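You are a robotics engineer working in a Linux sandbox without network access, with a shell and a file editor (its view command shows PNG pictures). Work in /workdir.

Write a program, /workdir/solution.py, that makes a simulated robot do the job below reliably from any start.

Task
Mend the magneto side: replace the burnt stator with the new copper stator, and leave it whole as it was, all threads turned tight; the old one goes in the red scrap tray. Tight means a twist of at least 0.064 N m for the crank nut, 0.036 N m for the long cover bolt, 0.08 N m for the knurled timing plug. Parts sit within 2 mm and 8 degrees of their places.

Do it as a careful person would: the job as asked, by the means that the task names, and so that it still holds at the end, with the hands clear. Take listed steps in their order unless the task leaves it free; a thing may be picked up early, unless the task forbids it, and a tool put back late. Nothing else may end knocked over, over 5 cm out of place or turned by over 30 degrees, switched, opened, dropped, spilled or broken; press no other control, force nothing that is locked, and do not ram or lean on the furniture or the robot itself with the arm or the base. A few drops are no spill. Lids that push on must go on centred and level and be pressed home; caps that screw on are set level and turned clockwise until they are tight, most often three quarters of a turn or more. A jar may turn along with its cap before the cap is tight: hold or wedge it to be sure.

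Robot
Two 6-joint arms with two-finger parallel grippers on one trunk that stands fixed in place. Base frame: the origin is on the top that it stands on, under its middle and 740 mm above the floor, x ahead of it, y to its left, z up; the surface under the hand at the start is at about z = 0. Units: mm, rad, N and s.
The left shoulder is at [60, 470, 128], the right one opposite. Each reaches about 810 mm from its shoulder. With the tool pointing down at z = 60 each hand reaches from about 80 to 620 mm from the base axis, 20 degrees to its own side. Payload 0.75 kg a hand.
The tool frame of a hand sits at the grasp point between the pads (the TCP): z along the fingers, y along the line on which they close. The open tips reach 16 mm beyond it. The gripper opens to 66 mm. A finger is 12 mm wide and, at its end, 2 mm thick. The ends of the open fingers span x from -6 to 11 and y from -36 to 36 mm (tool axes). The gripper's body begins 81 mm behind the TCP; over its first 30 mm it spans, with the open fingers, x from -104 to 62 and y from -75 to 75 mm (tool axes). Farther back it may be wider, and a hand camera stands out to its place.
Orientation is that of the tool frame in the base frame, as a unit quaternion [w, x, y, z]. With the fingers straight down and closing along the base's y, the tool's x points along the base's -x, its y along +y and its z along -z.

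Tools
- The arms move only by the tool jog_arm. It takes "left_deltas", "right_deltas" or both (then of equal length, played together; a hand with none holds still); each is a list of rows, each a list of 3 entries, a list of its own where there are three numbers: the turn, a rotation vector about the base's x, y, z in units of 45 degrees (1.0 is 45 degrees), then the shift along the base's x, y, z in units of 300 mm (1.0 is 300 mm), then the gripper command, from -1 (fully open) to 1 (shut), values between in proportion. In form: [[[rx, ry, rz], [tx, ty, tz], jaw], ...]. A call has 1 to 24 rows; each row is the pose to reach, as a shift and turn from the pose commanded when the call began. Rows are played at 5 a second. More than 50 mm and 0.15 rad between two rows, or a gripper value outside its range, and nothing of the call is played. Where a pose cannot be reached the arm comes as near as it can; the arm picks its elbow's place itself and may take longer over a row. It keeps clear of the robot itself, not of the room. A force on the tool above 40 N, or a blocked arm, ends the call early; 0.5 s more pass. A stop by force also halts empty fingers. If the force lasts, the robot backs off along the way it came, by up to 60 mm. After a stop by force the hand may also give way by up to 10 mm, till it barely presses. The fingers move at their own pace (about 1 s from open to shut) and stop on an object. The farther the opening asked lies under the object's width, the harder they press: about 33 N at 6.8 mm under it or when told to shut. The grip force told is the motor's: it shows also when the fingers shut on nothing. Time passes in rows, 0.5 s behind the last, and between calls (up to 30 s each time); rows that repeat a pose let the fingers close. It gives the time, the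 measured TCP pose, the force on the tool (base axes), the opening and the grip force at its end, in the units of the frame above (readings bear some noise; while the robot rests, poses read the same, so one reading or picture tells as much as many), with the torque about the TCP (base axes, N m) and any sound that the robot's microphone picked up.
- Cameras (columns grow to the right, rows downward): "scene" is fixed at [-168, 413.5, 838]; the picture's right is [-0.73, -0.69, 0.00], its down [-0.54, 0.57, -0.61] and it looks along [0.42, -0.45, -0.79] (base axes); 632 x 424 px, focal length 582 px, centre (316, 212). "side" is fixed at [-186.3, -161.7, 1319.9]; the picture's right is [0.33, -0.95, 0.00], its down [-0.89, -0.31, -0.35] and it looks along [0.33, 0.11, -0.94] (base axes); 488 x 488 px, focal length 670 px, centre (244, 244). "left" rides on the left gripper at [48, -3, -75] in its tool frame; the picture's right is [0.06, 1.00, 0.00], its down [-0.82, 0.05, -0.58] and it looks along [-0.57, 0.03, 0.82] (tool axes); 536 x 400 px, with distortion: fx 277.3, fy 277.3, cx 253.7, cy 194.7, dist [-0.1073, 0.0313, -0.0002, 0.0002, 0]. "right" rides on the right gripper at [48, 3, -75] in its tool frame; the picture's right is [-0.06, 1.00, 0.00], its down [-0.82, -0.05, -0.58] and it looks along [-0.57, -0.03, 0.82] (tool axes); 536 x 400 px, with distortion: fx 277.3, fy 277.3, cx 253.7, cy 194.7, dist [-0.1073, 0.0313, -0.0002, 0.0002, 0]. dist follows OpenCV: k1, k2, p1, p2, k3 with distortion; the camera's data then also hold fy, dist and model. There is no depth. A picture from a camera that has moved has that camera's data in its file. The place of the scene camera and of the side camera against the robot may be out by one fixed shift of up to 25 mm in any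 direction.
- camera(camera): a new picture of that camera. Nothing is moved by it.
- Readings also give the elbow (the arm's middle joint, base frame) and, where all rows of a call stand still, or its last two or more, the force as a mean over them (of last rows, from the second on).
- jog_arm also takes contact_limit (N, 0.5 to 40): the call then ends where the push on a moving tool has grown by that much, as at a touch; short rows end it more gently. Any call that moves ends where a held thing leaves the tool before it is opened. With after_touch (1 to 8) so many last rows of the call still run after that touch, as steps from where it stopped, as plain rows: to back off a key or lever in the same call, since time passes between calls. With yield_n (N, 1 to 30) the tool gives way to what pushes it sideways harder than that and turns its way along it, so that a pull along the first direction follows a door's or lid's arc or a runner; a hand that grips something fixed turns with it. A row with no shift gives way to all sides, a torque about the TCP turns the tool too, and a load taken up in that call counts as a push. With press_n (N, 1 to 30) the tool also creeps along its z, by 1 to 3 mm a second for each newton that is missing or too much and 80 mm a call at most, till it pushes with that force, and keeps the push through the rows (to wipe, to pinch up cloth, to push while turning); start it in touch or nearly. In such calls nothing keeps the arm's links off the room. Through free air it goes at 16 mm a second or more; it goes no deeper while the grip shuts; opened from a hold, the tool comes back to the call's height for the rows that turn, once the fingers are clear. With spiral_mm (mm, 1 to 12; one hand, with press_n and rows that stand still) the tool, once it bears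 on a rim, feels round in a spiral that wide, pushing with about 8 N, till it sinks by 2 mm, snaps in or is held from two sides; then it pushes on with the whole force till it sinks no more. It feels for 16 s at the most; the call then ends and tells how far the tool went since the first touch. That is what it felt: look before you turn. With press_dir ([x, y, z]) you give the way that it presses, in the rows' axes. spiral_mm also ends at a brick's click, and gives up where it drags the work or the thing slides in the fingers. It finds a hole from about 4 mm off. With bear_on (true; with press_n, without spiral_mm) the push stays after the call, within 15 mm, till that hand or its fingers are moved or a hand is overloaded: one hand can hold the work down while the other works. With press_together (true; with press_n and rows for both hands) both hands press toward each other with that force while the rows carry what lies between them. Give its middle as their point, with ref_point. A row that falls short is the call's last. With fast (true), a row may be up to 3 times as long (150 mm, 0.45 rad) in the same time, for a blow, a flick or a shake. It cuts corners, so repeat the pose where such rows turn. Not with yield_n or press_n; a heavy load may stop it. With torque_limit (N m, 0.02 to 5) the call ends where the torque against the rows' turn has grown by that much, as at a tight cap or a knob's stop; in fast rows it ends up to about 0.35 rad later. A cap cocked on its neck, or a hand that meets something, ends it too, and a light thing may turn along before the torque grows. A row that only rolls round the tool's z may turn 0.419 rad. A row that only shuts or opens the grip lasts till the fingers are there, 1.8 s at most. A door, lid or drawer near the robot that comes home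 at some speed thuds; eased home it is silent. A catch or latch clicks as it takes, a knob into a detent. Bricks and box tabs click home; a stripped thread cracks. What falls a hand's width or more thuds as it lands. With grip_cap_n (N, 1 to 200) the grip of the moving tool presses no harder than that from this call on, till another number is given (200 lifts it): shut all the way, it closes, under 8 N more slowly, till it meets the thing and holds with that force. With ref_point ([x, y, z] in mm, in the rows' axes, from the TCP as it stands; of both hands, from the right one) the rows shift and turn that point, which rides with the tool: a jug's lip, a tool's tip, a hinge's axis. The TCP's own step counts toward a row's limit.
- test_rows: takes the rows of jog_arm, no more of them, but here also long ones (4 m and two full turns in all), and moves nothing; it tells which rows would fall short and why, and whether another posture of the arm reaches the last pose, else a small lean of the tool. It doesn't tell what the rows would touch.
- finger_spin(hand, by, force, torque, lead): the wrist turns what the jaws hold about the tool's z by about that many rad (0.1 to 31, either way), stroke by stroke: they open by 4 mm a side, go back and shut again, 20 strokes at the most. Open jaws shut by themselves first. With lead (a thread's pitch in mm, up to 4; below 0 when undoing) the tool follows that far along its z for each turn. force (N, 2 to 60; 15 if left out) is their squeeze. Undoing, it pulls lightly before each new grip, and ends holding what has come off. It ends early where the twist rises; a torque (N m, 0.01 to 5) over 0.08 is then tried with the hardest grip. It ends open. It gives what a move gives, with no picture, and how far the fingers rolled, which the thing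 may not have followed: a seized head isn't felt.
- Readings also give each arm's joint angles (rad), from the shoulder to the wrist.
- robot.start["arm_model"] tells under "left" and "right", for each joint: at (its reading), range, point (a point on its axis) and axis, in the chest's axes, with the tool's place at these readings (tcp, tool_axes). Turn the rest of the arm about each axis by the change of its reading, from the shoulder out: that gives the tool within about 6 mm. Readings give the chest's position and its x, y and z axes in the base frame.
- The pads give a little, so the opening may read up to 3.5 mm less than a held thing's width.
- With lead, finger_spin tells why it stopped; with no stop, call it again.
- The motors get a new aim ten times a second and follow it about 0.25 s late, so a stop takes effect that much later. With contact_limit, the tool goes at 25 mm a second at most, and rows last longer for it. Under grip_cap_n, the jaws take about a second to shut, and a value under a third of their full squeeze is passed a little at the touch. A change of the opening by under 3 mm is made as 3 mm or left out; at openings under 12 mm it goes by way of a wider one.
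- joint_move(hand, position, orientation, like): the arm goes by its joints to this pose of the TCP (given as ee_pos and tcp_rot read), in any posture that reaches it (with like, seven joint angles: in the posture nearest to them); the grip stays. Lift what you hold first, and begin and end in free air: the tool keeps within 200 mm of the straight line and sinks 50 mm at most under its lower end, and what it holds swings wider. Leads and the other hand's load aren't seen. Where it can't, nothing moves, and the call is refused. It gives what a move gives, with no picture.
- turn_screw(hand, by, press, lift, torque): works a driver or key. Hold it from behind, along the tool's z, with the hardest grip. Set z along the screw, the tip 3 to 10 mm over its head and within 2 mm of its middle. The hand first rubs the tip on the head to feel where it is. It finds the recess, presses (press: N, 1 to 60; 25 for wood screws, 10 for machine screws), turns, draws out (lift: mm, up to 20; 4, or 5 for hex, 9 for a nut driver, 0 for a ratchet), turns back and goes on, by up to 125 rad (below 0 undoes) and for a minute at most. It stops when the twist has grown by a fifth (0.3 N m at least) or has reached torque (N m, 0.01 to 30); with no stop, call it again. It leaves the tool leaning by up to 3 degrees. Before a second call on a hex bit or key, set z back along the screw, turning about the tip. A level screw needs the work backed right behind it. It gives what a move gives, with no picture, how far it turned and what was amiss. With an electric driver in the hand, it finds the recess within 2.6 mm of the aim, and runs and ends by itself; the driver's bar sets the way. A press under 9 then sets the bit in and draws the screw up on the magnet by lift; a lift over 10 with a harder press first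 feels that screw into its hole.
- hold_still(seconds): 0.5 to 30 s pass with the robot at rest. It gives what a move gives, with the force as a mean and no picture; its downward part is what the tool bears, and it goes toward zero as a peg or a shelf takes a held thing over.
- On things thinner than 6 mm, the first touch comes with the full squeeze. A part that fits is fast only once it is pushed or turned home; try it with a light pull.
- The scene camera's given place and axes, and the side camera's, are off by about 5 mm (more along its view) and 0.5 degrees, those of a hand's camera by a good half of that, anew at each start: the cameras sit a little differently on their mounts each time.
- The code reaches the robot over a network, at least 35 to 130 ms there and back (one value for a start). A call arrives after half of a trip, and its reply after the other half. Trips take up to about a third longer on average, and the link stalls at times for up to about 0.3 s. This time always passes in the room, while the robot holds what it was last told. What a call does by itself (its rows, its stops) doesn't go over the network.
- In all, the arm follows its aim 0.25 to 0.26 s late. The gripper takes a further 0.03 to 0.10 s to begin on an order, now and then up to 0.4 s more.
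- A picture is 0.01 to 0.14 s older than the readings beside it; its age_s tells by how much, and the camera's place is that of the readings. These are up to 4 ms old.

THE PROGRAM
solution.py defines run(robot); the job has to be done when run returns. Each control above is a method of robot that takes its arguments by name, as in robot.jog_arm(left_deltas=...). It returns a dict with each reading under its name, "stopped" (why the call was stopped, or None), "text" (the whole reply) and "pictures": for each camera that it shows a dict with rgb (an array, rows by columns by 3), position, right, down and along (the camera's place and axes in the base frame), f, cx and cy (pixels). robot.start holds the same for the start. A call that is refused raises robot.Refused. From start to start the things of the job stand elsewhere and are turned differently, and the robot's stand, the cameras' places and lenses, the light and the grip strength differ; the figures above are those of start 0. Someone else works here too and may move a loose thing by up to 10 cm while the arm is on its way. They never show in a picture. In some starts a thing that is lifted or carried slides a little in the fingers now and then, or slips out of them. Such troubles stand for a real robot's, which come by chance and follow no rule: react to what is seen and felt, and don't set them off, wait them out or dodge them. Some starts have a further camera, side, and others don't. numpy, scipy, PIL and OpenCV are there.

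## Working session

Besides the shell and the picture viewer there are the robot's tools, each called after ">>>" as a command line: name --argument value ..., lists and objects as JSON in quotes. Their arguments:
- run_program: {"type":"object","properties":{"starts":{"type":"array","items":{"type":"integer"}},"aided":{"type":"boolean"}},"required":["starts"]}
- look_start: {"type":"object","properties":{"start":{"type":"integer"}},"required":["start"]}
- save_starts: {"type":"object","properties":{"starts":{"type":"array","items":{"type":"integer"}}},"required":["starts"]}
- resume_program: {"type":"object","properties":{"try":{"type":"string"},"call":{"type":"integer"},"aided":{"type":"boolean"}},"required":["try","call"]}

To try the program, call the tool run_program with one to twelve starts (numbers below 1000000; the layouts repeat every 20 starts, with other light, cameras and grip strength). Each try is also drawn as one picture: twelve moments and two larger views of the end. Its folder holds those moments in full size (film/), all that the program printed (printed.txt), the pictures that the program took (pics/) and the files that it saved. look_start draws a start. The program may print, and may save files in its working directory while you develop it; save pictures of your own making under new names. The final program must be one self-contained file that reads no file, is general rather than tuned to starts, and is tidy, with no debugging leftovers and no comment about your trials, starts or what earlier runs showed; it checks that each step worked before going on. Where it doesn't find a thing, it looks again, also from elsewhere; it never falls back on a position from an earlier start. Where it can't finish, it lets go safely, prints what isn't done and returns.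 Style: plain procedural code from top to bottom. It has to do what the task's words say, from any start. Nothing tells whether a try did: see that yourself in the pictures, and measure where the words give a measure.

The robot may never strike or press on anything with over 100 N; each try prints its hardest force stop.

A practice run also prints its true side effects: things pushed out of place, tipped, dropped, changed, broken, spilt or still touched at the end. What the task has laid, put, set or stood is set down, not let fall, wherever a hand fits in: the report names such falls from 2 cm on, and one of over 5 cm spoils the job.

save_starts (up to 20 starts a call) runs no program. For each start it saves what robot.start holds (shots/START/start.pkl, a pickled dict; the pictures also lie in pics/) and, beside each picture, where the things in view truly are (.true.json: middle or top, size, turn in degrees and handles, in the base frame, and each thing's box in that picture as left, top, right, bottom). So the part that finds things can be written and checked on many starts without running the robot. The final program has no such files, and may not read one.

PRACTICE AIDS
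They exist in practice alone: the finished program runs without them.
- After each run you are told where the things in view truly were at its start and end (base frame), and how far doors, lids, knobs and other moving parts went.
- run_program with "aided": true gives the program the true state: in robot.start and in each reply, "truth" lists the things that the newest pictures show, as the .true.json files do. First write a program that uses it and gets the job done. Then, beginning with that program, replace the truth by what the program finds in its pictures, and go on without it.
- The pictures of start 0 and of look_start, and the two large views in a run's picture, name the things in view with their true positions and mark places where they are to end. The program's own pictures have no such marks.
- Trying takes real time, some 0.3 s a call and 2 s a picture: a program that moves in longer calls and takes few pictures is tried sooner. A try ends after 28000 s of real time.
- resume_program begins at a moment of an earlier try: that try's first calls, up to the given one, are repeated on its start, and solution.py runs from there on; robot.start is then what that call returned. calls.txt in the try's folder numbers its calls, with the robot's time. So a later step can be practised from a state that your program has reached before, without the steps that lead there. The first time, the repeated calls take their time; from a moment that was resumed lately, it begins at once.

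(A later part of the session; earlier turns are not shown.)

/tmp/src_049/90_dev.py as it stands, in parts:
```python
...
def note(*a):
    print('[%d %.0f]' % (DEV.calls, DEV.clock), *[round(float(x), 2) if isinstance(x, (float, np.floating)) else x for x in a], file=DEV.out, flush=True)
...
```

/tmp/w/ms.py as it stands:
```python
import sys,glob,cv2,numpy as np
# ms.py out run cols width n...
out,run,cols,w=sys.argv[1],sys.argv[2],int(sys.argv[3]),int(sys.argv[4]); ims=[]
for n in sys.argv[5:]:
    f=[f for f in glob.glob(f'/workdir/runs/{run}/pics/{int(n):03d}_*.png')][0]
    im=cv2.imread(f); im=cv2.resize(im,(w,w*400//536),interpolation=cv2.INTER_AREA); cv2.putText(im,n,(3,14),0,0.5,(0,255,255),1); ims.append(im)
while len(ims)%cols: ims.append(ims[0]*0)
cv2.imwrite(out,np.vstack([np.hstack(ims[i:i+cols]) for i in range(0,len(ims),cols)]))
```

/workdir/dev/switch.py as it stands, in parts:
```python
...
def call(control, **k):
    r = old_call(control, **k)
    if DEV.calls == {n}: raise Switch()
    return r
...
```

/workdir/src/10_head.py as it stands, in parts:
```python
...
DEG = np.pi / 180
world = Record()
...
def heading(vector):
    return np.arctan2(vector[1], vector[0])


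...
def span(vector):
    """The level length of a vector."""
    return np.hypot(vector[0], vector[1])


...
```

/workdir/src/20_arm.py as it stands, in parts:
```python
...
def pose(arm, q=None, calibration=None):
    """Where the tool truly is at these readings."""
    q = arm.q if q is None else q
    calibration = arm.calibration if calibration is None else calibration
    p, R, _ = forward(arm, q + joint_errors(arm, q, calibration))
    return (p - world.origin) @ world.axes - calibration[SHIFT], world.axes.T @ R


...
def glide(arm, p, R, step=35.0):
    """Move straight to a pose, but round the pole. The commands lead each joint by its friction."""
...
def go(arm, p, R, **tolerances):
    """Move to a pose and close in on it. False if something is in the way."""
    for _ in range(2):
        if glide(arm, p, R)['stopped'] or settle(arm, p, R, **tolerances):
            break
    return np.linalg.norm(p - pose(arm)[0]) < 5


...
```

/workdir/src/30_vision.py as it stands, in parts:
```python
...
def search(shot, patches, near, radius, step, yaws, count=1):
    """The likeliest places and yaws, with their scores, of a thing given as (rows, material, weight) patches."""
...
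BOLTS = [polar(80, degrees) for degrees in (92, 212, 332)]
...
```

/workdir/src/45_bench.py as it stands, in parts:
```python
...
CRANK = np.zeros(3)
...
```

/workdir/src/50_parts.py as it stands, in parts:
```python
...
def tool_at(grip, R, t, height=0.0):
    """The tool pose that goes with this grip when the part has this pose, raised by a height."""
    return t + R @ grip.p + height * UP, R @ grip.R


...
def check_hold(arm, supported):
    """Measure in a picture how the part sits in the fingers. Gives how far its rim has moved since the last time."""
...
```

View /tmp/w/a.png

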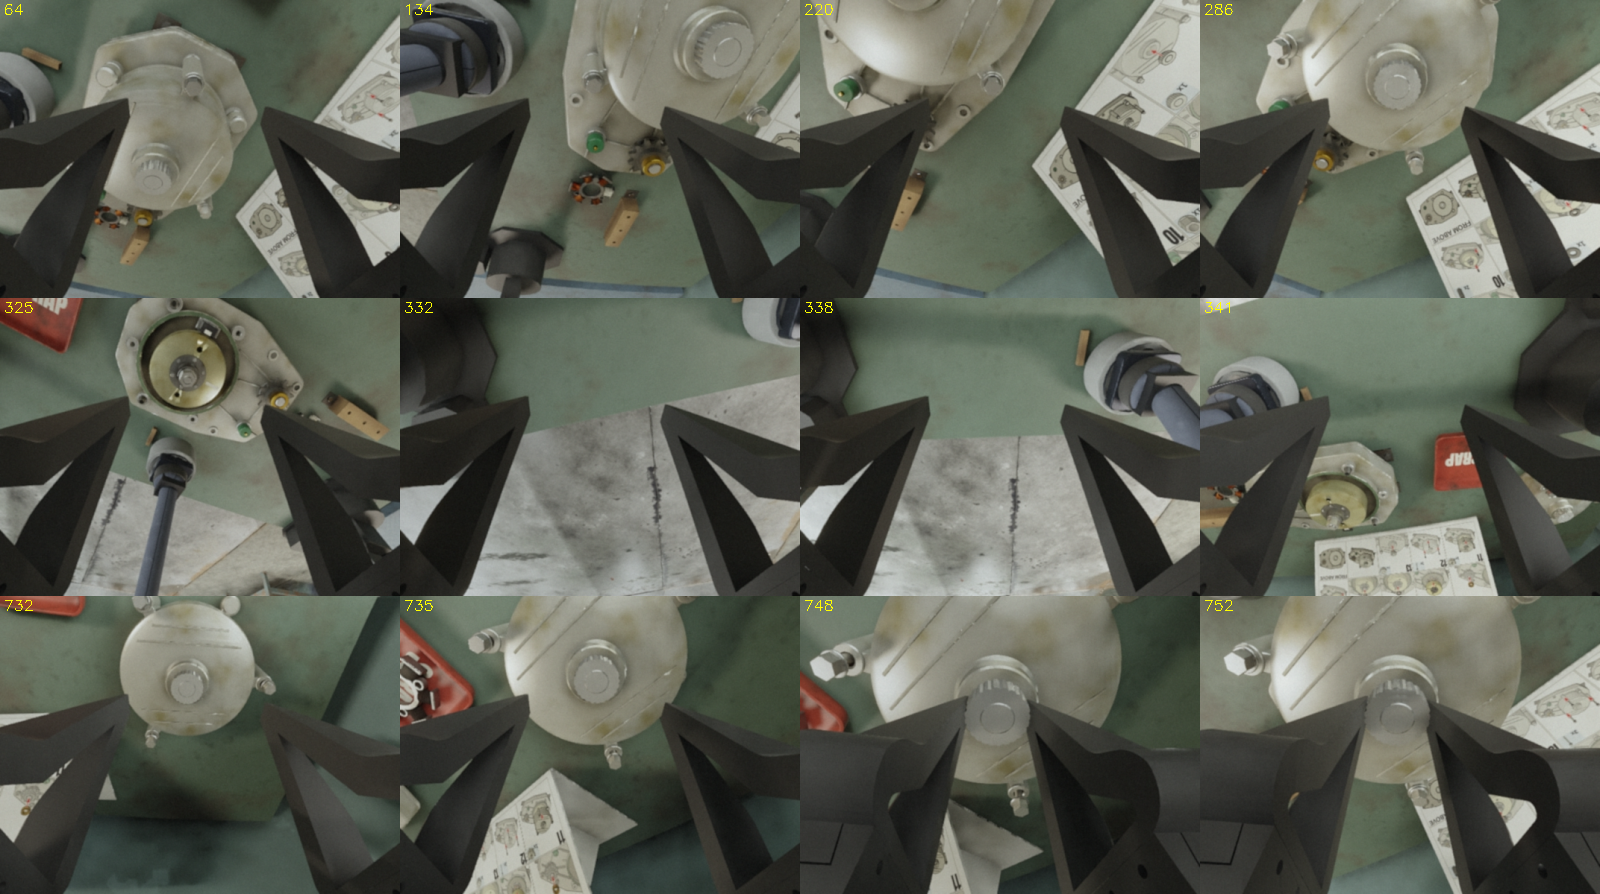

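```bash
cd /workdir; python /tmp/w/ms.py /tmp/w/a.png 059_start2004 3 536 732 752 767 770 784 806; grep -n camera runs/059_start2004/calls.txt | tail -11 | cut -d: -f2 | tr '\n' ';'; tail -n +690 runs/059_start2004/calls.txt | tr '\n' ';' | sed 's/jog_arm/j/g; s/ s / /g' | cut -c1-1500; ls runs/059_start2004/film
```

```text
675 1094.6 s camera;678 1098.9 s camera;681 1101.3 s camera;691 1113.4 s camera;695 1120.8 s camera;709 1137.6 s camera;712 1140.3 s camera;726 1159.3 s camera;737 1175.1 s camera;748 1191.1 s camera;772 1225.0 s camera;690 1113.4 j;691 1113.4 camera;692 1115.4 j;693 1117.2 j;694 1120.8 j;695 1120.8 camera;696 1122.4 j;697 1123.8 j;698 1125.1 j;699 1126.5 j;700 1127.9 j;701 1129.0 j;702 1130.4 j;703 1131.8 j;704 1133.2 j;705 1134.0 joint_move;706 1135.0 j;707 1136.5 j;708 1137.5 j;709 1137.6 camera;710 1138.5 j;711 1140.3 j;712 1140.3 camera;713 1142.0 j;714 1144.0 j;715 1145.2 j;716 1146.5 j;717 1147.9 j;718 1149.3 j;719 1150.7 j;720 1151.8 j;721 1153.2 j;722 1154.6 j;723 1156.5 j;724 1158.1 j;725 1159.3 j;726 1159.3 camera;727 1161.8 j;728 1163.8 j;729 1165.0 j;730 1166.2 j;731 1167.5 j;732 1168.9 j;733 1170.3 j;734 1172.3 j;735 1173.8 j;736 1175.0 j;737 1175.1 camera;738 1177.6 j;739 1179.6 j;740 1180.7 j;741 1182.0 j;742 1183.3 j;743 1184.7 j;744 1186.1 j;745 1188.1 j;746 1189.9 j;747 1191.1 j;748 1191.1 camera;749 1193.8 j;750 1195.8 j;751 1197.0 j;752 1198.4 j;753 1199.8 j;754 1200.9 j;755 1202.3 j;756 1203.7 j;757 1205.1 j;758 1206.5 j;759 1207.8 j;760 1209.2 j;761 1210.6 j;762 1211.9 j;763 1213.3 j;764 1214.7 j;765 1216.1 j;766 1217.4 j;767 1218.8 j;768 1220.2 j;769 1222.2 j;770 1223.7 j;771 1224.9 j;772 1225.0 camera;773 1226.1 j;774 1229.9 j;775 1230.7 j;776 1231.9 j;
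00_0s.png
01_43s.png
02_96s.png
03_141s.png
04_202s.png
05_283s.png
06_435s.png
07_602s.png
08_741s.png
09_871s.png
10_1076s.png
11_1232s.png
```

View /tmp/w/a.png

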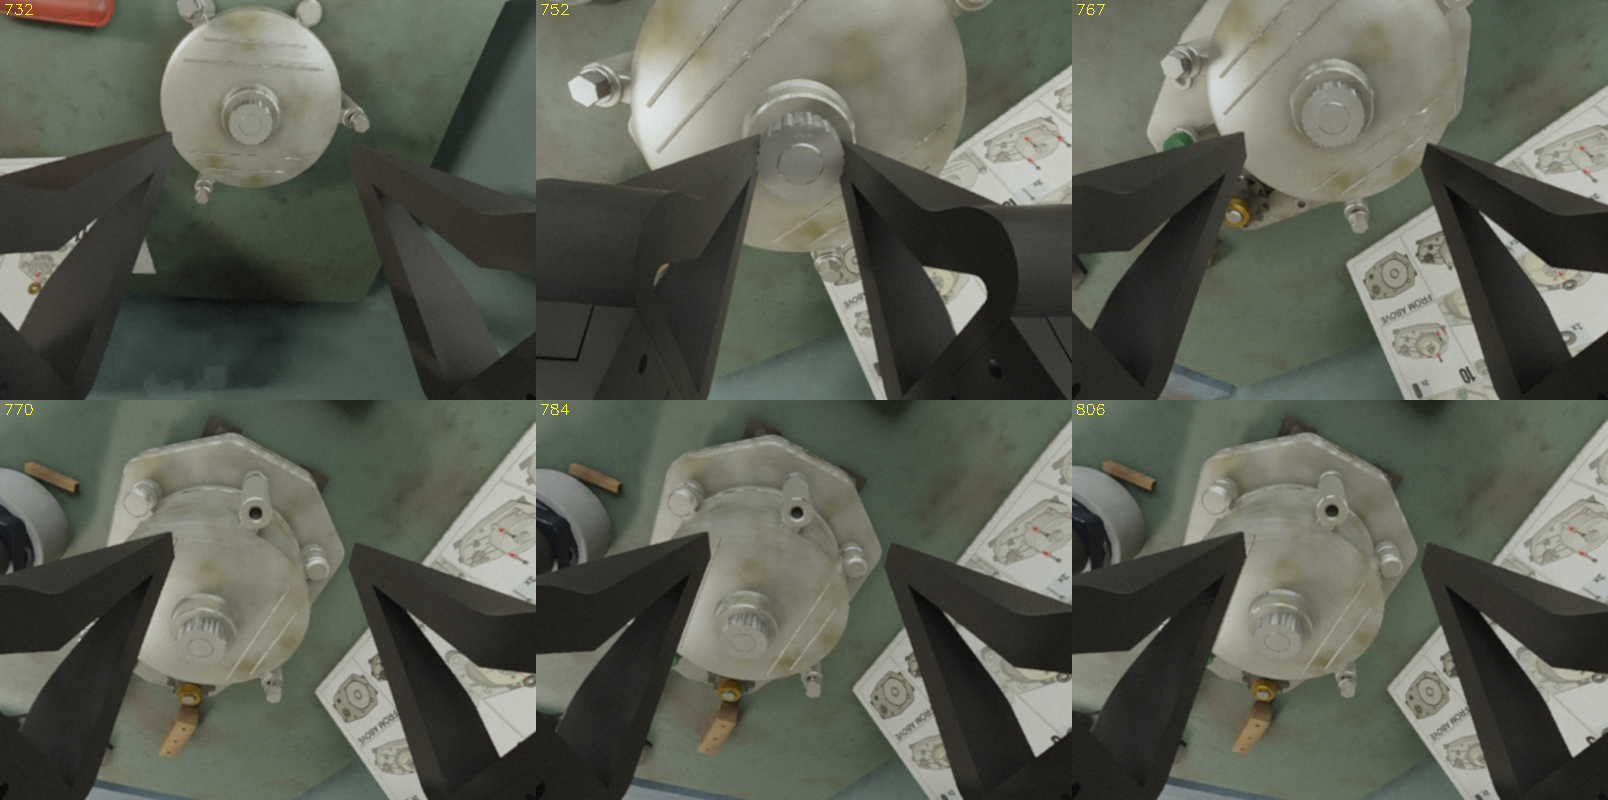

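```bash
cd /workdir; cp solution.py /tmp/final_059.py; cat > solution.py <<'E'
import numpy as np
def run(robot):
    s = robot.start
    print({k: s[k] for k in ('clock', 'left_ee_pos', 'left_force', 'left_grip_width') if k in s}, s['text'][-200:].replace('\n', ' | '))
    seen = set()
    for cam in ('scene', 'left', 'side'):
        try: r = robot.camera(camera=cam)
        except robot.Refused: continue
        for t in r.get('truth', []):
            if ('bolt' in t['name'] or 'domed' in t['name']) and str(t['centre']) not in seen:
                seen.add(str(t['centre'])); print(t['name'], t['centre'], t['tilt'])
E
```

```text
(no output)
```

>>> resume_program --try "059_start2004" --call 700 --aided true

```text
start 2004: the program ran to its end; ended at 1128 s after 3 calls; force stops 0; side effects: mag plug is still touched; picture: runs/060_start2004/film.png
truly, at the start (base frame, mm): small sprocket middle [220.0, -72.0, 69.0], turned -90.0 degrees; domed magneto cover middle [194.0, 69.0, 94.0], turned -90.0 degrees; neutral switch middle [150.0, -65.0, 64.0], turned -90.0 degrees; copper stator middle [178.0, -201.0, 8.0], turned 177.0 degrees; sprocket collar middle [220.0, -72.0, 81.0], turned -90.0 degrees; long cover bolt middle [266.0, 22.0, 88.0], turned -90.0 degrees; long cover bolt middle [192.0, 140.0, 88.0], turned -90.0 degrees; long cover bolt middle [127.0, 18.0, 88.0], turned -90.0 degrees; knurled timing plug middle [195.0, 60.0, 130.0], turned -90.0 degrees; mag scrap top [188.0, 295.0, 4.0], turned -95.0 degrees; leaflet middle [489.0, 122.0, 133.0], turned -86.0 degrees; red scrap tray middle [188.0, 295.0, 11.0], turned -95.0 degrees
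truly, at the end (base frame, mm): small flywheel middle [195.0, 60.0, 75.0], turned -91.0 degrees; small sprocket middle [220.0, -72.0, 69.0], turned -90.0 degrees; hollow dowel middle [125.0, 101.0, 60.0], turned -90.0 degrees; domed magneto cover middle [194.0, 69.0, 118.0], turned -89.0 degrees; neutral switch middle [150.0, -65.0, 64.0], turned -90.0 degrees; sprocket collar middle [220.0, -72.0, 81.0], turned -90.0 degrees; long cover bolt middle [265.0, 24.0, 112.0], turned 91.0 degrees; long cover bolt middle [190.0, 140.0, 112.0], turned 82.0 degrees; long cover bolt middle [127.0, 17.0, 112.0], turned -46.0 degrees; knurled timing plug middle [194.0, 60.0, 154.0], turned -89.0 degrees; burnt stator middle [190.0, 291.0, 12.0], turned -90.0 degrees; mag scrap top [188.0, 295.0, 4.0], turned -95.0 degrees; red scrap tray middle [188.0, 295.0, 11.0], turned -95.0 degrees; leaflet middle [489.0, 122.0, 133.0], turned -86.0 degrees
{'clock': 1127.9, 'left_ee_pos': [194.0, 54.6, 170.0], 'left_force': [-1.8, 5.3, -9.4], 'left_grip_width': 27.7} 8] | right_elbow: [14.0, -469.1, 430.1] | left joints allow a turn about the tool's z of: [3.491, -2.443] | chest position: [-0.0, 0.1, 128.1] | chest axes: [[1.0, 0.0, 0.0], [0.0, 1.0, 0.0], [0.0, 0.0, 1.0]]
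domed magneto cover [194.0, 69.0, 118.0] 0
long cover bolt [265.0, 24.0, 112.0] 0
long cover bolt [190.0, 140.0, 112.0] 0
long cover bolt [127.0, 17.0, 112.0] 0
```

```bash
cd /workdir; cat solution.py | head -3; grep -h "over cover\|rests cover" runs/057_start50[0-3]/log.txt | cut -c1-120
```

```text
import numpy as np
def run(robot):
    s = robot.start
[647 1088]  over cover [  0.91  -1.63 161.36] T[-1, 8, 110] y0 t1
[648 1090]  rests cover 0.3 [  0.98  -0.76 145.33] T[-1, 9, 94] y0 t0
[665 1110]  over cover [  1.35  -0.92 161.56] T[-1, 9, 111] y1 t0
[666 1111]  rests cover 0.2 [  0.87  -0.61 144.84] T[-1, 9, 94] y0 t0
[678 1098]  over cover [  1.82  -2.   160.7 ] T[0, 8, 109] y0 t0
[679 1099]  rests cover -0.2 [  1.51  -2.11 145.31] T[-1, 8, 94] y0 t0
[665 1116]  over cover [  2.04   1.07 161.48] T[-1, 9, 110] y0 t0
[666 1118]  rests cover -0.1 [  1.87   1.3  145.08] T[-1, 8, 94] y0 t0
```

>>> resume_program --try "059_start2004" --call 704 --aided true

```text
start 2004: the program ran to its end; ended at 1133 s after 3 calls; force stops 0; side effects: mag plug is still touched; picture: runs/061_start2004/film.png
truly, at the start (base frame, mm): small sprocket middle [220.0, -72.0, 69.0], turned -90.0 degrees; domed magneto cover middle [194.0, 69.0, 94.0], turned -90.0 degrees; neutral switch middle [150.0, -65.0, 64.0], turned -90.0 degrees; copper stator middle [178.0, -201.0, 8.0], turned 177.0 degrees; sprocket collar middle [220.0, -72.0, 81.0], turned -90.0 degrees; long cover bolt middle [266.0, 22.0, 88.0], turned -90.0 degrees; long cover bolt middle [192.0, 140.0, 88.0], turned -90.0 degrees; long cover bolt middle [127.0, 18.0, 88.0], turned -90.0 degrees; knurled timing plug middle [195.0, 60.0, 130.0], turned -90.0 degrees; mag scrap top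 [188.0, 295.0, 4.0], turned -95.0 degrees; leaflet middle [489.0, 122.0, 133.0], turned -86.0 degrees; red scrap tray middle [188.0, 295.0, 11.0], turned -95.0 degrees
truly, at the end (base frame, mm): small sprocket middle [220.0, -72.0, 69.0], turned -90.0 degrees; domed magneto cover middle [194.0, 68.0, 94.0], turned -90.0 degrees; neutral switch middle [150.0, -65.0, 64.0], turned -90.0 degrees; sprocket collar middle [220.0, -72.0, 81.0], turned -90.0 degrees; long cover bolt middle [266.0, 22.0, 94.0], turned -134.0 degrees; long cover bolt middle [32.0, 320.0, 10.0], turned 87.0 degrees; long cover bolt middle [127.0, 18.0, 94.0], turned -37.0 degrees; knurled timing plug middle [195.0, 59.0, 130.0], turned -90.0 degrees; burnt stator middle [190.0, 291.0, 12.0], turned -90.0 degrees; mag scrap top [188.0, 295.0, 4.0], turned -95.0 degrees; red scrap tray middle [188.0, 295.0, 11.0], turned -95.0 degrees; leaflet middle [489.0, 122.0, 133.0], turned -86.0 degrees
{'clock': 1133.2, 'left_ee_pos': [194.0, 54.1, 146.7], 'left_force': [-0.1, -2.0, -0.9], 'left_grip_width': 27.7} ow: [14.0, -469.1, 430.1] | left joints allow a turn about the tool's z of: [3.491, -2.443] | chest position: [-0.0, 0.1, 128.1] | chest axes: [[1.0, 0.0, 0.0], [0.0, 1.0, 0.0], [0.0, 0.0, 1.0]] | heard: thud
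domed magneto cover [194.0, 68.0, 94.0] 0
long cover bolt [266.0, 22.0, 94.0] 0
long cover bolt [35.0, 320.0, 29.0] 79
long cover bolt [127.0, 18.0, 94.0] 0
long cover bolt [31.0, 326.0, 36.0] 94
long cover bolt [32.0, 325.0, 15.0] 106
```

```bash
cd /workdir; cat > solution.py <<'E'
import numpy as np
def run(robot):
    s = robot.start
    print({k: s[k] for k in ('clock', 'left_ee_pos', 'left_force', 'left_grip_width') if k in s}, s['text'][-60:].replace('\n', ' | '))
    seen = set()
    for cam in ('scene', 'left'):
        r = robot.camera(camera=cam)
        for t in r.get('truth', []):
            if ('bolt' in t['name'] or 'domed' in t['name'] or 'plug' in t['name']) and str(t['centre']) not in seen:
                seen.add(str(t['centre'])); print(t['name'], t['centre'], t['yaw'], t['tilt'])
E
grep -n camera runs/059_start2000/calls.txt | tail -18 | cut -d: -f2 | tr '\n' ';'; echo; grep joint_move runs/059_start2000/calls.txt | tail -8 | tr '\n' ';'; ls runs/059_start2000/pics | grep png | tail -18 | tr '\n' ' '; cat runs/059_start2000/printed.txt
```

```text
673 1142.1 s camera;676 1144.8 s camera;681 1153.5 s camera;695 1170.8 s camera;697 1177.3 s camera;700 1180.0 s camera;703 1182.8 s camera;722 1217.2 s camera;725 1221.4 s camera;728 1224.6 s camera;739 1239.0 s camera;744 1247.6 s camera;753 1259.4 s camera;756 1262.2 s camera;766 1277.3 s camera;778 1296.0 s camera;789 1312.5 s camera;800 1328.8 s camera;
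527 910.5 s joint_move;564 955.8 s joint_move;600 1004.6 s joint_move;650 1113.7 s joint_move;689 1164.2 s joint_move;690 1165.0 s joint_move;716 1207.6 s joint_move;749 1254.2 s joint_move;731_left.png 734_left.png 739_left.png 754_left.png 756_left.png 759_left.png 762_left.png 781_left.png 784_left.png 787_left.png 799_left.png 804_left.png 813_left.png 816_left.png 826_left.png 838_left.png 850_left.png 861_left.png Trying again, because the cover left the fingers.
Stopped because the fingers do not find the cover bolt. Not done: tighten the cover bolts; tighten the timing plug
```

>>> resume_program --try "059_start2004" --call 703 --aided true

```text
start 2004: the program ran to its end; ended at 1132 s after 2 calls; force stops 0; side effects: mag plug is still touched; picture: runs/062_start2004/film.png
truly, at the start (base frame, mm): small sprocket middle [220.0, -72.0, 69.0], turned -90.0 degrees; domed magneto cover middle [194.0, 69.0, 94.0], turned -90.0 degrees; neutral switch middle [150.0, -65.0, 64.0], turned -90.0 degrees; copper stator middle [178.0, -201.0, 8.0], turned 177.0 degrees; sprocket collar middle [220.0, -72.0, 81.0], turned -90.0 degrees; long cover bolt middle [266.0, 22.0, 88.0], turned -90.0 degrees; long cover bolt middle [192.0, 140.0, 88.0], turned -90.0 degrees; long cover bolt middle [127.0, 18.0, 88.0], turned -90.0 degrees; knurled timing plug middle [195.0, 60.0, 130.0], turned -90.0 degrees; mag scrap top [188.0, 295.0, 4.0], turned -95.0 degrees; leaflet middle [489.0, 122.0, 133.0], turned -86.0 degrees; red scrap tray middle [188.0, 295.0, 11.0], turned -95.0 degrees
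truly, at the end (base frame, mm): small sprocket middle [220.0, -72.0, 69.0], turned -90.0 degrees; domed magneto cover middle [193.0, 69.0, 110.0], turned -90.0 degrees; neutral switch middle [150.0, -65.0, 64.0], turned -90.0 degrees; sprocket collar middle [220.0, -72.0, 81.0], turned -90.0 degrees; long cover bolt middle [264.0, 23.0, 104.0], turned 90.0 degrees; long cover bolt middle [190.0, 140.0, 104.0], turned 81.0 degrees; long cover bolt middle [126.0, 17.0, 104.0], turned -47.0 degrees; knurled timing plug middle [194.0, 60.0, 146.0], turned -90.0 degrees; burnt stator middle [190.0, 291.0, 12.0], turned -90.0 degrees; mag scrap top [188.0, 295.0, 4.0], turned -95.0 degrees; red scrap tray middle [188.0, 295.0, 11.0], turned -95.0 degrees; leaflet middle [489.0, 122.0, 133.0], turned -86.0 degrees
{'clock': 1131.8, 'left_ee_pos': [193.8, 54.3, 161.9], 'left_force': [-0.3, -1.0, -6.3], 'left_grip_width': 27.7} st axes: [[1.0, 0.0, 0.0], [0.0, 1.0, 0.0], [0.0, 0.0, 1.0]]
domed magneto cover [193.0, 69.0, 110.0] -90.0 0
long cover bolt [264.0, 23.0, 104.0] 90.0 0
long cover bolt [190.0, 140.0, 104.0] 81.0 0
long cover bolt [126.0, 17.0, 104.0] -47.0 0
knurled timing plug [194.0, 60.0, 146.0] -90.0 0
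```

```bash
cd /workdir; cat > dev/exp_cover.py <<'E'
arm, part = world.arm, world.parts.cover
def bolts():
    seen = {}
    for cam in ('scene', arm.name):
        r = call('camera', camera=cam)
        for t in r['truth']:
            if 'bolt' in t['name'] or 'plug' in t['name']: seen[str(t['centre'])] = t
    out = []
    for t in seen.values():
        c = np.array(t['centre']) - DEV.crank
        ref = min(BOLTS, key=lambda b: span(c - b)) if 'bolt' in t['name'] else CRANK
        out.append(('%d' % (heading(ref) / DEG % 360) if 'bolt' in t['name'] else 'P', np.round(c - ref, 0).astype(int).tolist(), int(t['tilt'])))
    return sorted(out)
def gone(b): return any(span(np.array(x[1])) > 15 for x in b) or len(b) < 4
for mode, offset in PLAN:
    offset = np.array([*offset, 0.0])
    ch = check_hold(arm, False)
    go(arm, *tool_at(part.grip, np.eye(3), part.seat + offset, 23), within=1.2, height_within=3.0)
    go(arm, *tool_at(part.grip, np.eye(3), part.seat + offset, 15), within=0.6, height_within=2.5)
    p, R = tool_at(part.grip, np.eye(3), part.seat + offset, 0)
    p0 = pose(arm)[0]; b0 = bolts()
    try: h = DOWN_BY[mode](arm, p, R)
    except Lost as e: note('EXP', mode, offset[:2], 'LOST', b0, bolts()); break
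    f = DEV.last[arm.name + '_force']; p1 = pose(arm)[0]; b1 = bolts()
    note('EXP', mode, offset[:2], 'ch', round(ch, 1), 'pre', (p0 - p)[:2], 'post', p1 - p, 'F', np.round(f), '\n     ', b0, '\n     ', b1)
    if gone(b1): break
    glide(arm, *tool_at(part.grip, np.eye(3), part.seat, 23), part.pace)
    glide(arm, *tool_at(part.grip, np.eye(3), part.seat, 50), 12)
E
cat > /tmp/w/mk.sh <<'E'
#!/bin/bash
# mk.sh RUN CALL 'prelude'
cd /workdir; python dev/switch.py $1 $2 "$3
$(cat dev/exp_cover.py)" && python -m py_compile solution.py
E
chmod +x /tmp/w/mk.sh; grep -B3 "over cover" runs/057_start500/log.txt | cut -c1-140
/tmp/w/mk.sh 057_start500 641 'DOWN_BY=dict(plunge=plunge)
PLAN=[("plunge",polar(r,a)[:2]) for r in (1.2,2,2.8) for a in (180,0,90,270,135,315)]'
```

```text
[639 1077] shut cover 27.8 [ 47.05 373.83  85.45] T[45, 384, 34] y0 t0
[640 1077]  hold cover [ 0.07 -0.15 -0.01] [ 0.    0.04 -0.1 ] 0.87 0.46 T[45, 384, 34] y0 t0
[644 1084]  hold cover [ 0.15 -0.    0.05] [0.09 0.21 0.2 ] 0.87 0.46 T[-2, 8, 164] y0 t1
[647 1088]  over cover [  0.91  -1.63 161.36] T[-1, 8, 110] y0 t1
```

>>> resume_program --try "057_start500" --call 641 --aided true

```text
start 500: the program ran to its end; ended at 2657 s after 1101 calls; force stops 0; side effects: mag plug is still touched; picture: runs/063_start500/film.png
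truly, at the start (base frame, mm): small sprocket middle [270.0, -72.0, 69.0], turned -90.0 degrees; domed magneto cover middle [244.0, 69.0, 94.0], turned -90.0 degrees; neutral switch middle [200.0, -65.0, 64.0], turned -90.0 degrees; copper stator middle [178.0, -263.0, 8.0], turned -18.0 degrees; sprocket collar middle [270.0, -72.0, 81.0], turned -90.0 degrees; long cover bolt middle [316.0, 23.0, 88.0], turned -90.0 degrees; long cover bolt middle [242.0, 140.0, 88.0], turned -90.0 degrees; long cover bolt middle [177.0, 18.0, 88.0], turned -90.0 degrees; knurled timing plug middle [245.0, 60.0, 130.0], turned -90.0 degrees; mag scrap top [314.0, 249.0, 4.0], turned -108.0 degrees; leaflet middle [530.0, -85.0, 133.0], turned -80.0 degrees; red scrap tray middle [314.0, 249.0, 11.0], turned -108.0 degrees
truly, at the end (base frame, mm): small flywheel middle [245.0, 60.0, 75.0], turned -91.0 degrees; small sprocket middle [270.0, -72.0, 69.0], turned -90.0 degrees; hollow dowel middle [175.0, 101.0, 60.0], turned -92.0 degrees; domed magneto cover middle [250.0, 69.0, 193.0], turned -90.0 degrees; neutral switch middle [200.0, -65.0, 64.0], turned -90.0 degrees; copper stator middle [245.0, 60.0, 66.0], turned -90.0 degrees; pick-up coil middle [303.0, 60.0, 64.0], turned -90.0 degrees; sprocket collar middle [270.0, -72.0, 81.0], turned -90.0 degrees; crank nut middle [245.0, 60.0, 103.0], turned 178.0 degrees; long cover bolt middle [321.0, 23.0, 189.0], turned 90.0 degrees; long cover bolt middle [247.0, 141.0, 187.0], turned 90.0 degrees; long cover bolt middle [183.0, 18.0, 185.0], turned 70.0 degrees; knurled timing plug middle [250.0, 61.0, 229.0], turned -90.0 degrees; burnt stator middle [312.0, 242.0, 12.0], turned -91.0 degrees; mag scrap top [314.0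, 249.0, 4.0], turned -108.0 degrees; red scrap tray middle [314.0, 249.0, 11.0], turned -108.0 degrees
```

```bash
cd /workdir; sed -n '/SWITCH/,$p' runs/063_start500/log.txt | grep -v " hold " | sed "s/'//g; s/, /,/g" | cut -c1-150 | head -70
```

```text
[641 1079] SWITCH
[699 1178] EXP plunge [-1.2  0. ] ch 0.3 pre [ 14.37 -24.5 ] post [ 4.49 -0.76 46.88] F [  1.  -3. -10.] 
      [(212,[17,-32,195],8),(332,[16,-30,204],8),(92,[17,-32,185],8),(P,[14,-26,236],8)] 
      [(212,[4,-1,133],1),(332,[3,0,136],1),(92,[4,-1,134],1),(P,[4,0,176],1)]
[761 1268] EXP plunge [1.2 0. ] ch 1.1 pre [ 14.52 -22.54] post [ 4.6  -1.48 46.53] F [  8. -18.  -2.] 
      [(212,[20,-31,196],8),(332,[19,-28,205],8),(92,[19,-30,186],8),(92,[20,-30,186],8),(P,[17,-25,237],8),(P,[17,-24,237],8)] 
      [(212,[7,-2,132],1),(332,[6,0,135],1),(92,[6,-1,134],1),(P,[6,-1,176],1)]
[823 1356] EXP plunge [0.  1.2] ch 0.6 pre [ 13.82 -24.18] post [ 3.89 -0.16 40.2 ] F [  1.  -2. -12.] 
      [(212,[18,-31,197],8),(332,[17,-28,206],8),(92,[17,-31,186],8),(P,[15,-25,238],8)] 
      [(212,[4,1,125],2),(212,[4,1,126],2),(332,[4,3,128],2),(92,[4,2,129],2),(P,[4,1,170],2)]
[884 1442] EXP plunge [-0.  -1.2] ch 0.7 pre [ 14.08 -23.61] post [ 5.   -1.42 47.3 ] F [  5. -10.  -7.] 
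      [(212,[18,-32,195],8),(332,[17,-30,205],8),(92,[18,-32,185],8),(P,[15,-26,237],8)] 
      [(212,[6,-3,133],1),(332,[5,-1,136],1),(92,[5,-2,135],1),(P,[5,-2,177],1)]
[946 1530] EXP plunge [-0.85  0.85] ch 0.8 pre [ 13.22 -22.89] post [ 3.85  0.5  39.88] F [ -1.   1. -12.] 
      [(212,[17,-30,196],8),(332,[15,-27,206],8),(92,[16,-29,186],8),(P,[14,-24,238],8)] 
      [(212,[4,2,125],1),(212,[4,2,126],1),(332,[3,4,128],1),(92,[3,3,129],1),(P,[3,2,169],1),(P,[3,2,170],1)]
[1007 1616] EXP plunge [ 0.85 -0.85] ch 0.7 pre [ 12.92 -22.27] post [ 3.33  0.39 41.59] F [ -1.   3. -12.] 
      [(212,[18,-31,196],8),(332,[17,-28,206],8),(92,[17,-30,186],8),(P,[15,-25,238],8)] 
      [(212,[5,0,127],1),(332,[4,2,129],1),(92,[4,1,130],1),(P,[4,0,171],1)]
[1068 1702] EXP plunge [-2.  0.] ch 0.7 pre [ 13.12 -22.82] post [ 4.    1.19 39.93] F [ -0.   2. -11.] 
      [(212,[15,-31,196],8),(332,[14,-27,205],8),(92,[14,-30,186],8),(P,[12,-24,238],8)] 
      [(212,[2,2,125],2),(332,[2,4,128],2),(92,[1,3,129],2),(P,[2,2,170],2)]
[1129 1788] EXP plunge [2. 0.] ch 0.8 pre [ 13.36 -21.85] post [ 3.92 -0.09 42.04] F [ 2. -6. -7.] 
      [(212,[20,-30,196],8),(332,[18,-26,206],8),(92,[18,-29,186],8),(P,[17,-24,238],8),(P,[17,-23,238],8)] 
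      [(212,[7,0,128],1),(332,[6,2,130],1),(92,[5,1,130],1),(P,[6,0,171],1)]
[1190 1874] EXP plunge [0. 2.] ch 0.7 pre [ 12.15 -21.78] post [ 3.45  0.83 39.14] F [ -0.   0. -11.] 
      [(212,[16,-27,192],7),(332,[15,-24,201],7),(92,[15,-26,183],7),(P,[13,-22,234],7)] 
      [(212,[4,3,124],2),(332,[3,6,127],2),(92,[3,5,128],2),(P,[4,3,169],2)]
[1251 1960] EXP plunge [-0. -2.] ch 0.9 pre [ 11.17 -23.03] post [ 2.72 -0.77 41.79] F [  0.   0. -11.] 
      [(212,[15,-32,195],8),(332,[14,-30,205],8),(92,[15,-32,186],8),(P,[13,-27,237],8)] 
      [(212,[3,-2,128],1),(332,[2,-1,130],1),(92,[2,-1,131],1),(P,[3,-2,171],1),(P,[3,-2,172],1)]
[1312 2046] EXP plunge [-1.41  1.41] ch 0.7 pre [ 11.71 -22.08] post [ 2.99 -0.05 40.37] F [ 0. -4. -9.] 
      [(212,[14,-28,192],7),(332,[13,-25,201],7),(92,[14,-27,183],7),(P,[12,-22,234],7)] 
      [(212,[3,1,126],1),(332,[2,4,128],1),(92,[1,3,129],1),(P,[2,2,170],2)]
[1373 2132] EXP plunge [ 1.41 -1.41] ch 0.7 pre [ 11.68 -21.96] post [ 3.55 -1.44 42.29] F [  4. -13.  -3.] 
      [(212,[17,-30,193],7),(332,[16,-28,202],7),(92,[17,-30,184],7),(P,[14,-25,235],8)] 
      [(212,[6,-3,127],1),(332,[5,-1,131],1),(92,[5,-2,130],1),(P,[5,-3,172],1)]
[1434 2218] EXP plunge [-2.8  0. ] ch 0.9 pre [ 11.14 -21.34] post [ 3.13 -1.08 43.1 ] F [ 4. -9. -4.] 
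      [(212,[12,-28,191],7),(332,[11,-26,199],7),(92,[11,-27,182],7),(P,[10,-23,232],7)] 
      [(212,[1,-1,128],1),(332,[0,0,131],1),(92,[1,0,131],1),(P,[1,-1,172],1)]
[1495 2304] EXP plunge [2.8 0. ] ch 1.3 pre [ 11.55 -20.87] post [ 2.55  0.69 40.31] F [ 2. -5. -7.] 
      [(212,[18,-28,191],7),(332,[17,-25,200],7),(92,[18,-27,183],7),(P,[16,-22,233],7)] 
      [(212,[6,1,126],1),(332,[5,3,128],1),(92,[5,3,129],1),(P,[6,1,170],1)]
[1556 2390] EXP plunge [0.  2.8] ch 0.9 pre [ 11.84 -20.13] post [ 4.37  0.5  41.38] F [ 2. -4. -7.] 
      [(212,[16,-24,186],7),(332,[15,-21,194],7),(92,[15,-23,178],7),(P,[13,-19,228],7)] 
      [(212,[5,4,127],1),(332,[5,5,130],1),(92,[4,5,130],1),(P,[5,4,171],1)]
[1617 2476] EXP plunge [-0.  -2.8] ch 0.8 pre [ 11.31 -20.22] post [ 3.33 -0.68 41.19] F [  3. -10.  -5.] 
      [(212,[15,-29,188],7),(332,[14,-28,196],7),(92,[15,-29,180],7),(P,[12,-25,230],7)] 
      [(212,[4,-3,127],1),(332,[3,-2,129],1),(332,[3,-2,130],1),(92,[3,-2,130],1),(P,[4,-3,171],1)]
[1678 2562] EXP plunge [-1.98  1.98] ch 0.9 pre [ 11.93 -20.3 ] post [ 3.73  1.31 38.77] F [ -0.   2. -11.] 
      [(212,[13,-25,187],7),(332,[12,-22,195],7),(332,[13,-22,195],7),(92,[13,-24,179],7),(P,[11,-20,229],7)] 
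      [(212,[3,4,124],2),(332,[2,6,127],2),(92,[2,5,128],2),(P,[2,4,168],2)]
[1739 2647] EXP plunge [ 1.98 -1.98] ch 1.1 pre [ 10.75 -20.02] post [ 3.95  1.26 39.72] F [ -1.   3. -11.] 
      [(212,[16,-28,186],7),(332,[15,-27,194],7),(92,[16,-27,178],7),(P,[14,-24,228],7),(P,[14,-23,228],7)] 
      [(212,[7,0,126],2),(332,[6,1,129],2),(332,[6,2,128],2),(92,[6,1,129],2),(P,[6,0,170],2)]
[1742 2657] DONE
```

```bash
cd /workdir; python - <<'E'
s=open('dev/exp_cover.py').read()
a=s.index("    out = []"); b=s.index("def gone")
s=s[:a]+'''    out = {}
    for t in seen.values():
        c = np.array(t['centre']) - DEV.crank
        ref = min(BOLTS, key=lambda b: span(c - b)) if 'bolt' in t['name'] else CRANK
        out[int(heading(ref) / DEG % 360)] = c - ref
    return np.array([out[k] for k in sorted(out)])
def show(b): return ' '.join('%.0f,%.0f,%.0f' % tuple(x + 0.001) for x in b)
'''+s[b:]
s=s.replace("any(span(np.array(x[1])) > 15 for x in b) or len(b) < 4","any(span(x) > 15 for x in b) or len(b) < 4")
s=s.replace("'LOST', b0, bolts()","'LOST', show(b0), '>', show(bolts())")
s=s.replace("""'ch', round(ch, 1), 'pre', (p0 - p)[:2], 'post', p1 - p, 'F', np.round(f), '\\n     ', b0, '\\n     ', b1)""","""np.round((p0 - p)[:2], 1), np.round(p1 - p, 1), 'F%.0f' % np.linalg.norm(f), show(b0), '>', show(b1))""")
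open('dev/exp_cover.py','w').write(s)
E
/tmp/w/mk.sh 057_start500 644 'DOWN_BY=dict(plunge=plunge)
PLAN=[("plunge",polar(r,a)[:2]) for r in (1.2,2,2.8) for a in (180,0,90,270,135,315)]'; grep -n "EXP" dev/exp_cover.py | cut -c1-100
```

```text
24:    except Lost as e: note('EXP', mode, offset[:2], 'LOST', show(b0), '>', show(bolts())); break
26:    note('EXP', mode, offset[:2], np.round((p0 - p)[:2], 1), np.round(p1 - p, 1), 'F%.0f' % np.li
```

>>> resume_program --try "057_start500" --call 644 --aided true

```text
start 500: the program ran to its end; ended at 1261 s after 114 calls; force stops 1, the hardest at 40 N; side effects: none; picture: runs/064_start500/film.png
truly, at the start (base frame, mm): small sprocket middle [270.0, -72.0, 69.0], turned -90.0 degrees; domed magneto cover middle [244.0, 69.0, 94.0], turned -90.0 degrees; neutral switch middle [200.0, -65.0, 64.0], turned -90.0 degrees; copper stator middle [178.0, -263.0, 8.0], turned -18.0 degrees; sprocket collar middle [270.0, -72.0, 81.0], turned -90.0 degrees; long cover bolt middle [316.0, 23.0, 88.0], turned -90.0 degrees; long cover bolt middle [242.0, 140.0, 88.0], turned -90.0 degrees; long cover bolt middle [177.0, 18.0, 88.0], turned -90.0 degrees; knurled timing plug middle [245.0, 60.0, 130.0], turned -90.0 degrees; mag scrap top [314.0, 249.0, 4.0], turned -108.0 degrees; leaflet middle [530.0, -85.0, 133.0], turned -80.0 degrees; red scrap tray middle [314.0, 249.0, 11.0], turned -108.0 degrees
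truly, at the end (base frame, mm): small flywheel middle [245.0, 60.0, 75.0], turned -91.0 degrees; thick washer middle [245.0, 60.0, 96.0], turned -86.0 degrees; small sprocket middle [270.0, -72.0, 69.0], turned -90.0 degrees; domed magneto cover middle [244.0, 69.0, 94.0], turned -90.0 degrees; neutral switch middle [200.0, -65.0, 64.0], turned -90.0 degrees; pick-up coil middle [303.0, 60.0, 64.0], turned -90.0 degrees; sprocket collar middle [270.0, -72.0, 81.0], turned -90.0 degrees; crank nut middle [245.0, 60.0, 103.0], turned 178.0 degrees; long cover bolt middle [316.0, 23.0, 94.0], turned 143.0 degrees; long cover bolt middle [242.0, 140.0, 93.0], turned -105.0 degrees; long cover bolt middle [177.0, 18.0, 94.0], turned -8.0 degrees; knurled timing plug middle [245.0, 60.0, 130.0], turned -89.0 degrees; burnt stator middle [312.0, 242.0, 12.0], turned -91.0 degrees; mag scrap top [314.0, 249.0, 4.0], turned -108.0 degrees; red scrap tray middle [314.0, 249.0, 11.0], turned -108.0 degrees; leaflet middle [530.0, -85.0, 133.0], turned -80.0 degrees
CRASH ^^^^^^^^^^^^^^^^^^^^^^^^^^^^^^^^^^^^^^^^^^^^^^^^^^^^^^^^^^^^^^^^^^^^^^^^^^^^^^^^^^^^^^^^^^^^^^^^^^^^^^^^
  File "<string>", line 31, in <module>
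  File "<string>", line 311, in glide
  File "<string>", line 285, in send
  File "<string>", line 269, in jog
<run_path>.Lost: the cover left the fingers
```

```bash
cd /workdir; sed -n '/SWITCH/,$p' $(ls -d runs/* | tail -1)/log.txt | grep -v " hold " | sed "s/  */ /g" | cut -c1-190 | head -40
```

```text
[644 1084] SWITCH
[652 1111] EXP plunge [-1.2 0. ] [ 0.1 -0.3] [0.6 0.4 0.2] F13 -1,0,145 -2,0,103 -1,-1,103 -2,1,103 > -1,1,130 -0,0,94 -0,0,94 0,1,94
[663 1126] EXP plunge [1.2 0. ] [-0.2 -0.2] [-0.6 -1.1 -0. ] F5 1,0,146 1,0,104 2,-1,104 1,1,105 > 0,-1,130 -0,0,94 -0,0,94 0,1,94
[676 1144] EXP plunge [0. 1.2] [0.1 0.5] [-0.8 -0.1 0.2] F12 0,2,145 -0,2,103 1,1,102 0,3,103 > 0,0,130 -0,0,94 -0,0,94 0,1,94
[689 1162] EXP plunge [-0. -1.2] [0. 0.5] [0.2 0.8 0.1] F14 0,0,145 -0,0,103 1,-1,103 0,1,103 > 0,0,130 -0,0,94 -0,0,94 0,1,94
[701 1178] EXP plunge [-0.85 0.85] [-0.1 -0.4] [0.2 0.1 0.4] F6 -1,1,144 -1,1,102 -1,1,102 -1,2,102 > 0,1,130 -0,0,94 -0,0,94 0,1,94
[711 1194] STOP stopped in row 3 (left hand): the force on the tool passed its limit at 40 N (the readings are from after the 
[714 1195] EXP plunge [ 0.85 -0.85] [-0.1 0.1] [-1.6 0.6 4.2] F7 1,-1,146 1,-1,103 2,-1,104 1,-0,104 > -1,1,134 -0,0,94 -0,0,94 0,1,94
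[726 1211] EXP plunge [-2. 0.] [-0.3 0.4] [1.3 0.1 0.4] F5 -2,0,146 -1,0,103 -1,0,103 -1,1,104 > -1,0,130 -0,0,94 -0,0,94 0,1,94
[737 1226] EXP plunge [2. 0.] [0.2 0.5] [-0.7 0.1 0.2] F7 2,0,146 2,0,103 4,-1,104 3,2,104 > 1,0,130 -0,0,94 1,-1,96 1,1,96
[754 1250] EXP plunge [0. 2.] [0. 0.5] [-0.2 -1.2 1.7] F4 0,3,145 -1,3,103 -0,2,103 -1,3,103 > 1,0,131 -0,0,93 -0,0,94 0,1,94
[757 1260] STOP stopped in row 4 (left hand): the held thing left the tool; the commanded pose is now the measured one
Traceback (most recent call last):
 File "solution.py", line 2017, in run
 exec('DOWN_BY=dict(plunge=plunge)\nPLAN=[("plunge",polar(r,a)[:2]) for r in (1.2,2,2.8) for a in (180,0,90,270,135,315)]\narm, part = world.arm, world.parts.cover\ndef bolts():\n seen = {}\
 ~~~~^^^^^^^^^^^^^^^^^^^^^^^^^^^^^^^^^^^^^^^^^^^^^^^^^^^^^^^^^^^^^^^^^^^^^^^^^^^^^^^^^^^^^^^^^^^^^^^^^^^^^^^^^^^^^^^^^^^^^^^^^^^^^^^^^^^^^^^^^^^^^^^^^^^^^^^^^^^^^^^^^^^^^^^^^^^^^^^^^^^^^^^^^
 File "<string>", line 31, in <module>
 File "<string>", line 311, in glide
 File "<string>", line 285, in send
 File "<string>", line 269, in jog
<run_path>.Lost: the cover left the fingers
```

```bash
cd /workdir; cat > /tmp/w/cov.py <<'E'
import glob,re,sys,numpy as np
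for pre in sys.argv[1:]:
    out=[]
    for f in sorted(glob.glob(f'/workdir/runs/{pre}*/log.txt')):
        L=open(f).read().split('\n'); s=''
        for i,l in enumerate(L):
            if ' over cover' in l:
                m=re.search(r'T\[(-?\d+), (-?\d+), (-?\d+)\] y(-?\d+) t(\d+)',l); nxt=[x for x in L[i+1:i+4] if 'rests cover' in x or 'LOST' in x]
                h=nxt[0].split('cover')[1].split()[0] if nxt else '?'
                s+=' (%d,%d y%s t%s h%s)'%(int(m[1])+1,int(m[2])-9,m[4],m[5],h) if m else ' (? h%s)'%h
        if s: out.append(f.split('start')[1].split('/')[0]+s)
    print(pre,' | '.join(out))
E
python /tmp/w/cov.py 042 044 045 046 047 056 057
```

```text
042 
044 
045 
046 
047 300 (0,-1 y0 t0 h0.1) | 301 (0,-1 y0 t1 h6.5) (0,-1 y0 t1 h0.4) | 302 (0,1 y0 t0 h-0.0) | 304 (0,-1 y0 t1 h-0.1) | 306 (0,-1 y0 t0 h-0.1) | 307 (0,0 y0 t0 h2.3) | 308 (0,0 y1 t0 h-0.2) | 309 (1,0 y0 t0 h-0.0) | 311 (0,-1 y0 t0 h0.3) | 313 (0,-1 y0 t0 h-0.1) | 318 (-1,0 y0 t0 h0.4)
056 1006 (0,0 y0 t1 h8.2) (0,0 y0 t0 h0.0) | 402 (0,0 y0 t0 h-0.1) | 403 (0,-1 y0 t0 h0.0) | 404 (0,0 y0 t0 h0.1) | 405 (0,-1 y0 t0 h0.4) | 409 (0,0 y0 t0 h0.2) | 410 (0,-1 y0 t0 h0.0) | 411 (0,0 y0 t0 h4.8) (0,-1 y0 t1 h-0.0) | 412 (1,-1 y0 t0 h-0.0) | 414 (0,-1 y0 t0 h1.7) | 415 (0,0 y0 t0 h-0.0) | 418 (-1,0 y1 t0 h0.7)
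057 410 (0,0 y0 t0 h1.3) | 500 (0,-1 y0 t1 h0.3) | 501 (0,0 y1 t0 h0.2) | 502 (1,-1 y0 t0 h-0.2) | 503 (0,0 y0 t0 h-0.1) | 505 (0,0 y0 t0 h-0.0) | 506 (0,-1 y0 t0 h5.6) (0,0 y0 t0 h0.2) | 507 (0,0 y0 t0 h0.4) | 508 (0,-1 y1 t0 h1.5) | 509 (0,-1 y1 t0 h0.3) | 510 (0,0 y0 t1 h0.0)
```

```bash
cd /workdir; /tmp/w/mk.sh 057_start500 644 'def steps(arm, p, R):
    for h in np.arange(13.5, -3, -1.5):
        glide(arm, p + h * UP, R)
        q, A = pose(arm); note("  step", h, np.round(q - p, 1), np.round(turn_vector(A @ R.T) / DEG, 1), np.round(DEV.last[arm.name + "_force"]), show(bolts()))
DOWN_BY=dict(steps=steps)
PLAN=[("steps",(0,0)),("steps",(-1.5,0)),("steps",(1.5,0))]'
```

```text
(no output)
```

>>> resume_program --try "057_start500" --call 644 --aided true

```text
start 500: the program ran to its end; ended at 1124 s after 38 calls; force stops 0; side effects: mag plug is still touched; picture: runs/065_start500/film.png
truly, at the start (base frame, mm): small sprocket middle [270.0, -72.0, 69.0], turned -90.0 degrees; domed magneto cover middle [244.0, 69.0, 94.0], turned -90.0 degrees; neutral switch middle [200.0, -65.0, 64.0], turned -90.0 degrees; copper stator middle [178.0, -263.0, 8.0], turned -18.0 degrees; sprocket collar middle [270.0, -72.0, 81.0], turned -90.0 degrees; long cover bolt middle [316.0, 23.0, 88.0], turned -90.0 degrees; long cover bolt middle [242.0, 140.0, 88.0], turned -90.0 degrees; long cover bolt middle [177.0, 18.0, 88.0], turned -90.0 degrees; knurled timing plug middle [245.0, 60.0, 130.0], turned -90.0 degrees; mag scrap top [314.0, 249.0, 4.0], turned -108.0 degrees; leaflet middle [530.0, -85.0, 133.0], turned -80.0 degrees; red scrap tray middle [314.0, 249.0, 11.0], turned -108.0 degrees
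truly, at the end (base frame, mm): small flywheel middle [245.0, 60.0, 75.0], turned -91.0 degrees; thick washer middle [245.0, 60.0, 96.0], turned -86.0 degrees; small sprocket middle [270.0, -72.0, 69.0], turned -90.0 degrees; domed magneto cover middle [244.0, 68.0, 94.0], turned -90.0 degrees; neutral switch middle [200.0, -65.0, 64.0], turned -90.0 degrees; pick-up coil middle [303.0, 60.0, 64.0], turned -90.0 degrees; sprocket collar middle [270.0, -72.0, 81.0], turned -90.0 degrees; crank nut middle [245.0, 60.0, 103.0], turned 178.0 degrees; long cover bolt middle [316.0, 23.0, 94.0], turned 4.0 degrees; long cover bolt middle [242.0, 140.0, 94.0], turned -165.0 degrees; long cover bolt middle [177.0, 18.0, 94.0], turned 75.0 degrees; knurled timing plug middle [245.0, 60.0, 130.0], turned -90.0 degrees; burnt stator middle [312.0, 242.0, 12.0], turned -91.0 degrees; mag scrap top [314.0, 249.0, 4.0], turned -108.0 degrees; red scrap tray middle [314.0, 249.0, 11.0], turned -108.0 degrees; leaflet middle [530.0, -85.0, 133.0], turned -80.0 degrees
CRASH ^^^^^^^^^^^^^^^^^^^^^^^^^^^^^^^^^^^^^^^^^^^^^^^^^^^^^^^^^^^^^^^^^^^^^^^^^^^^^^^^^^^^^^^^^^^^^^^^^^^^^^^^^^^^^^^^^^^^^^^^^^^^^^^^^^^^^^^^^^^^^^^^^^^^^^^^^^^^^^^^^^^^^^^^^^^^^^^^^^^^^^^^^^^^^^^^^^^^^^^^^^^^^^^^^^^^^^^^^^^^^^^^^^^^^^^^^^^^
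  File "<string>", line 31, in <module>
KeyError: 'left_force'
```

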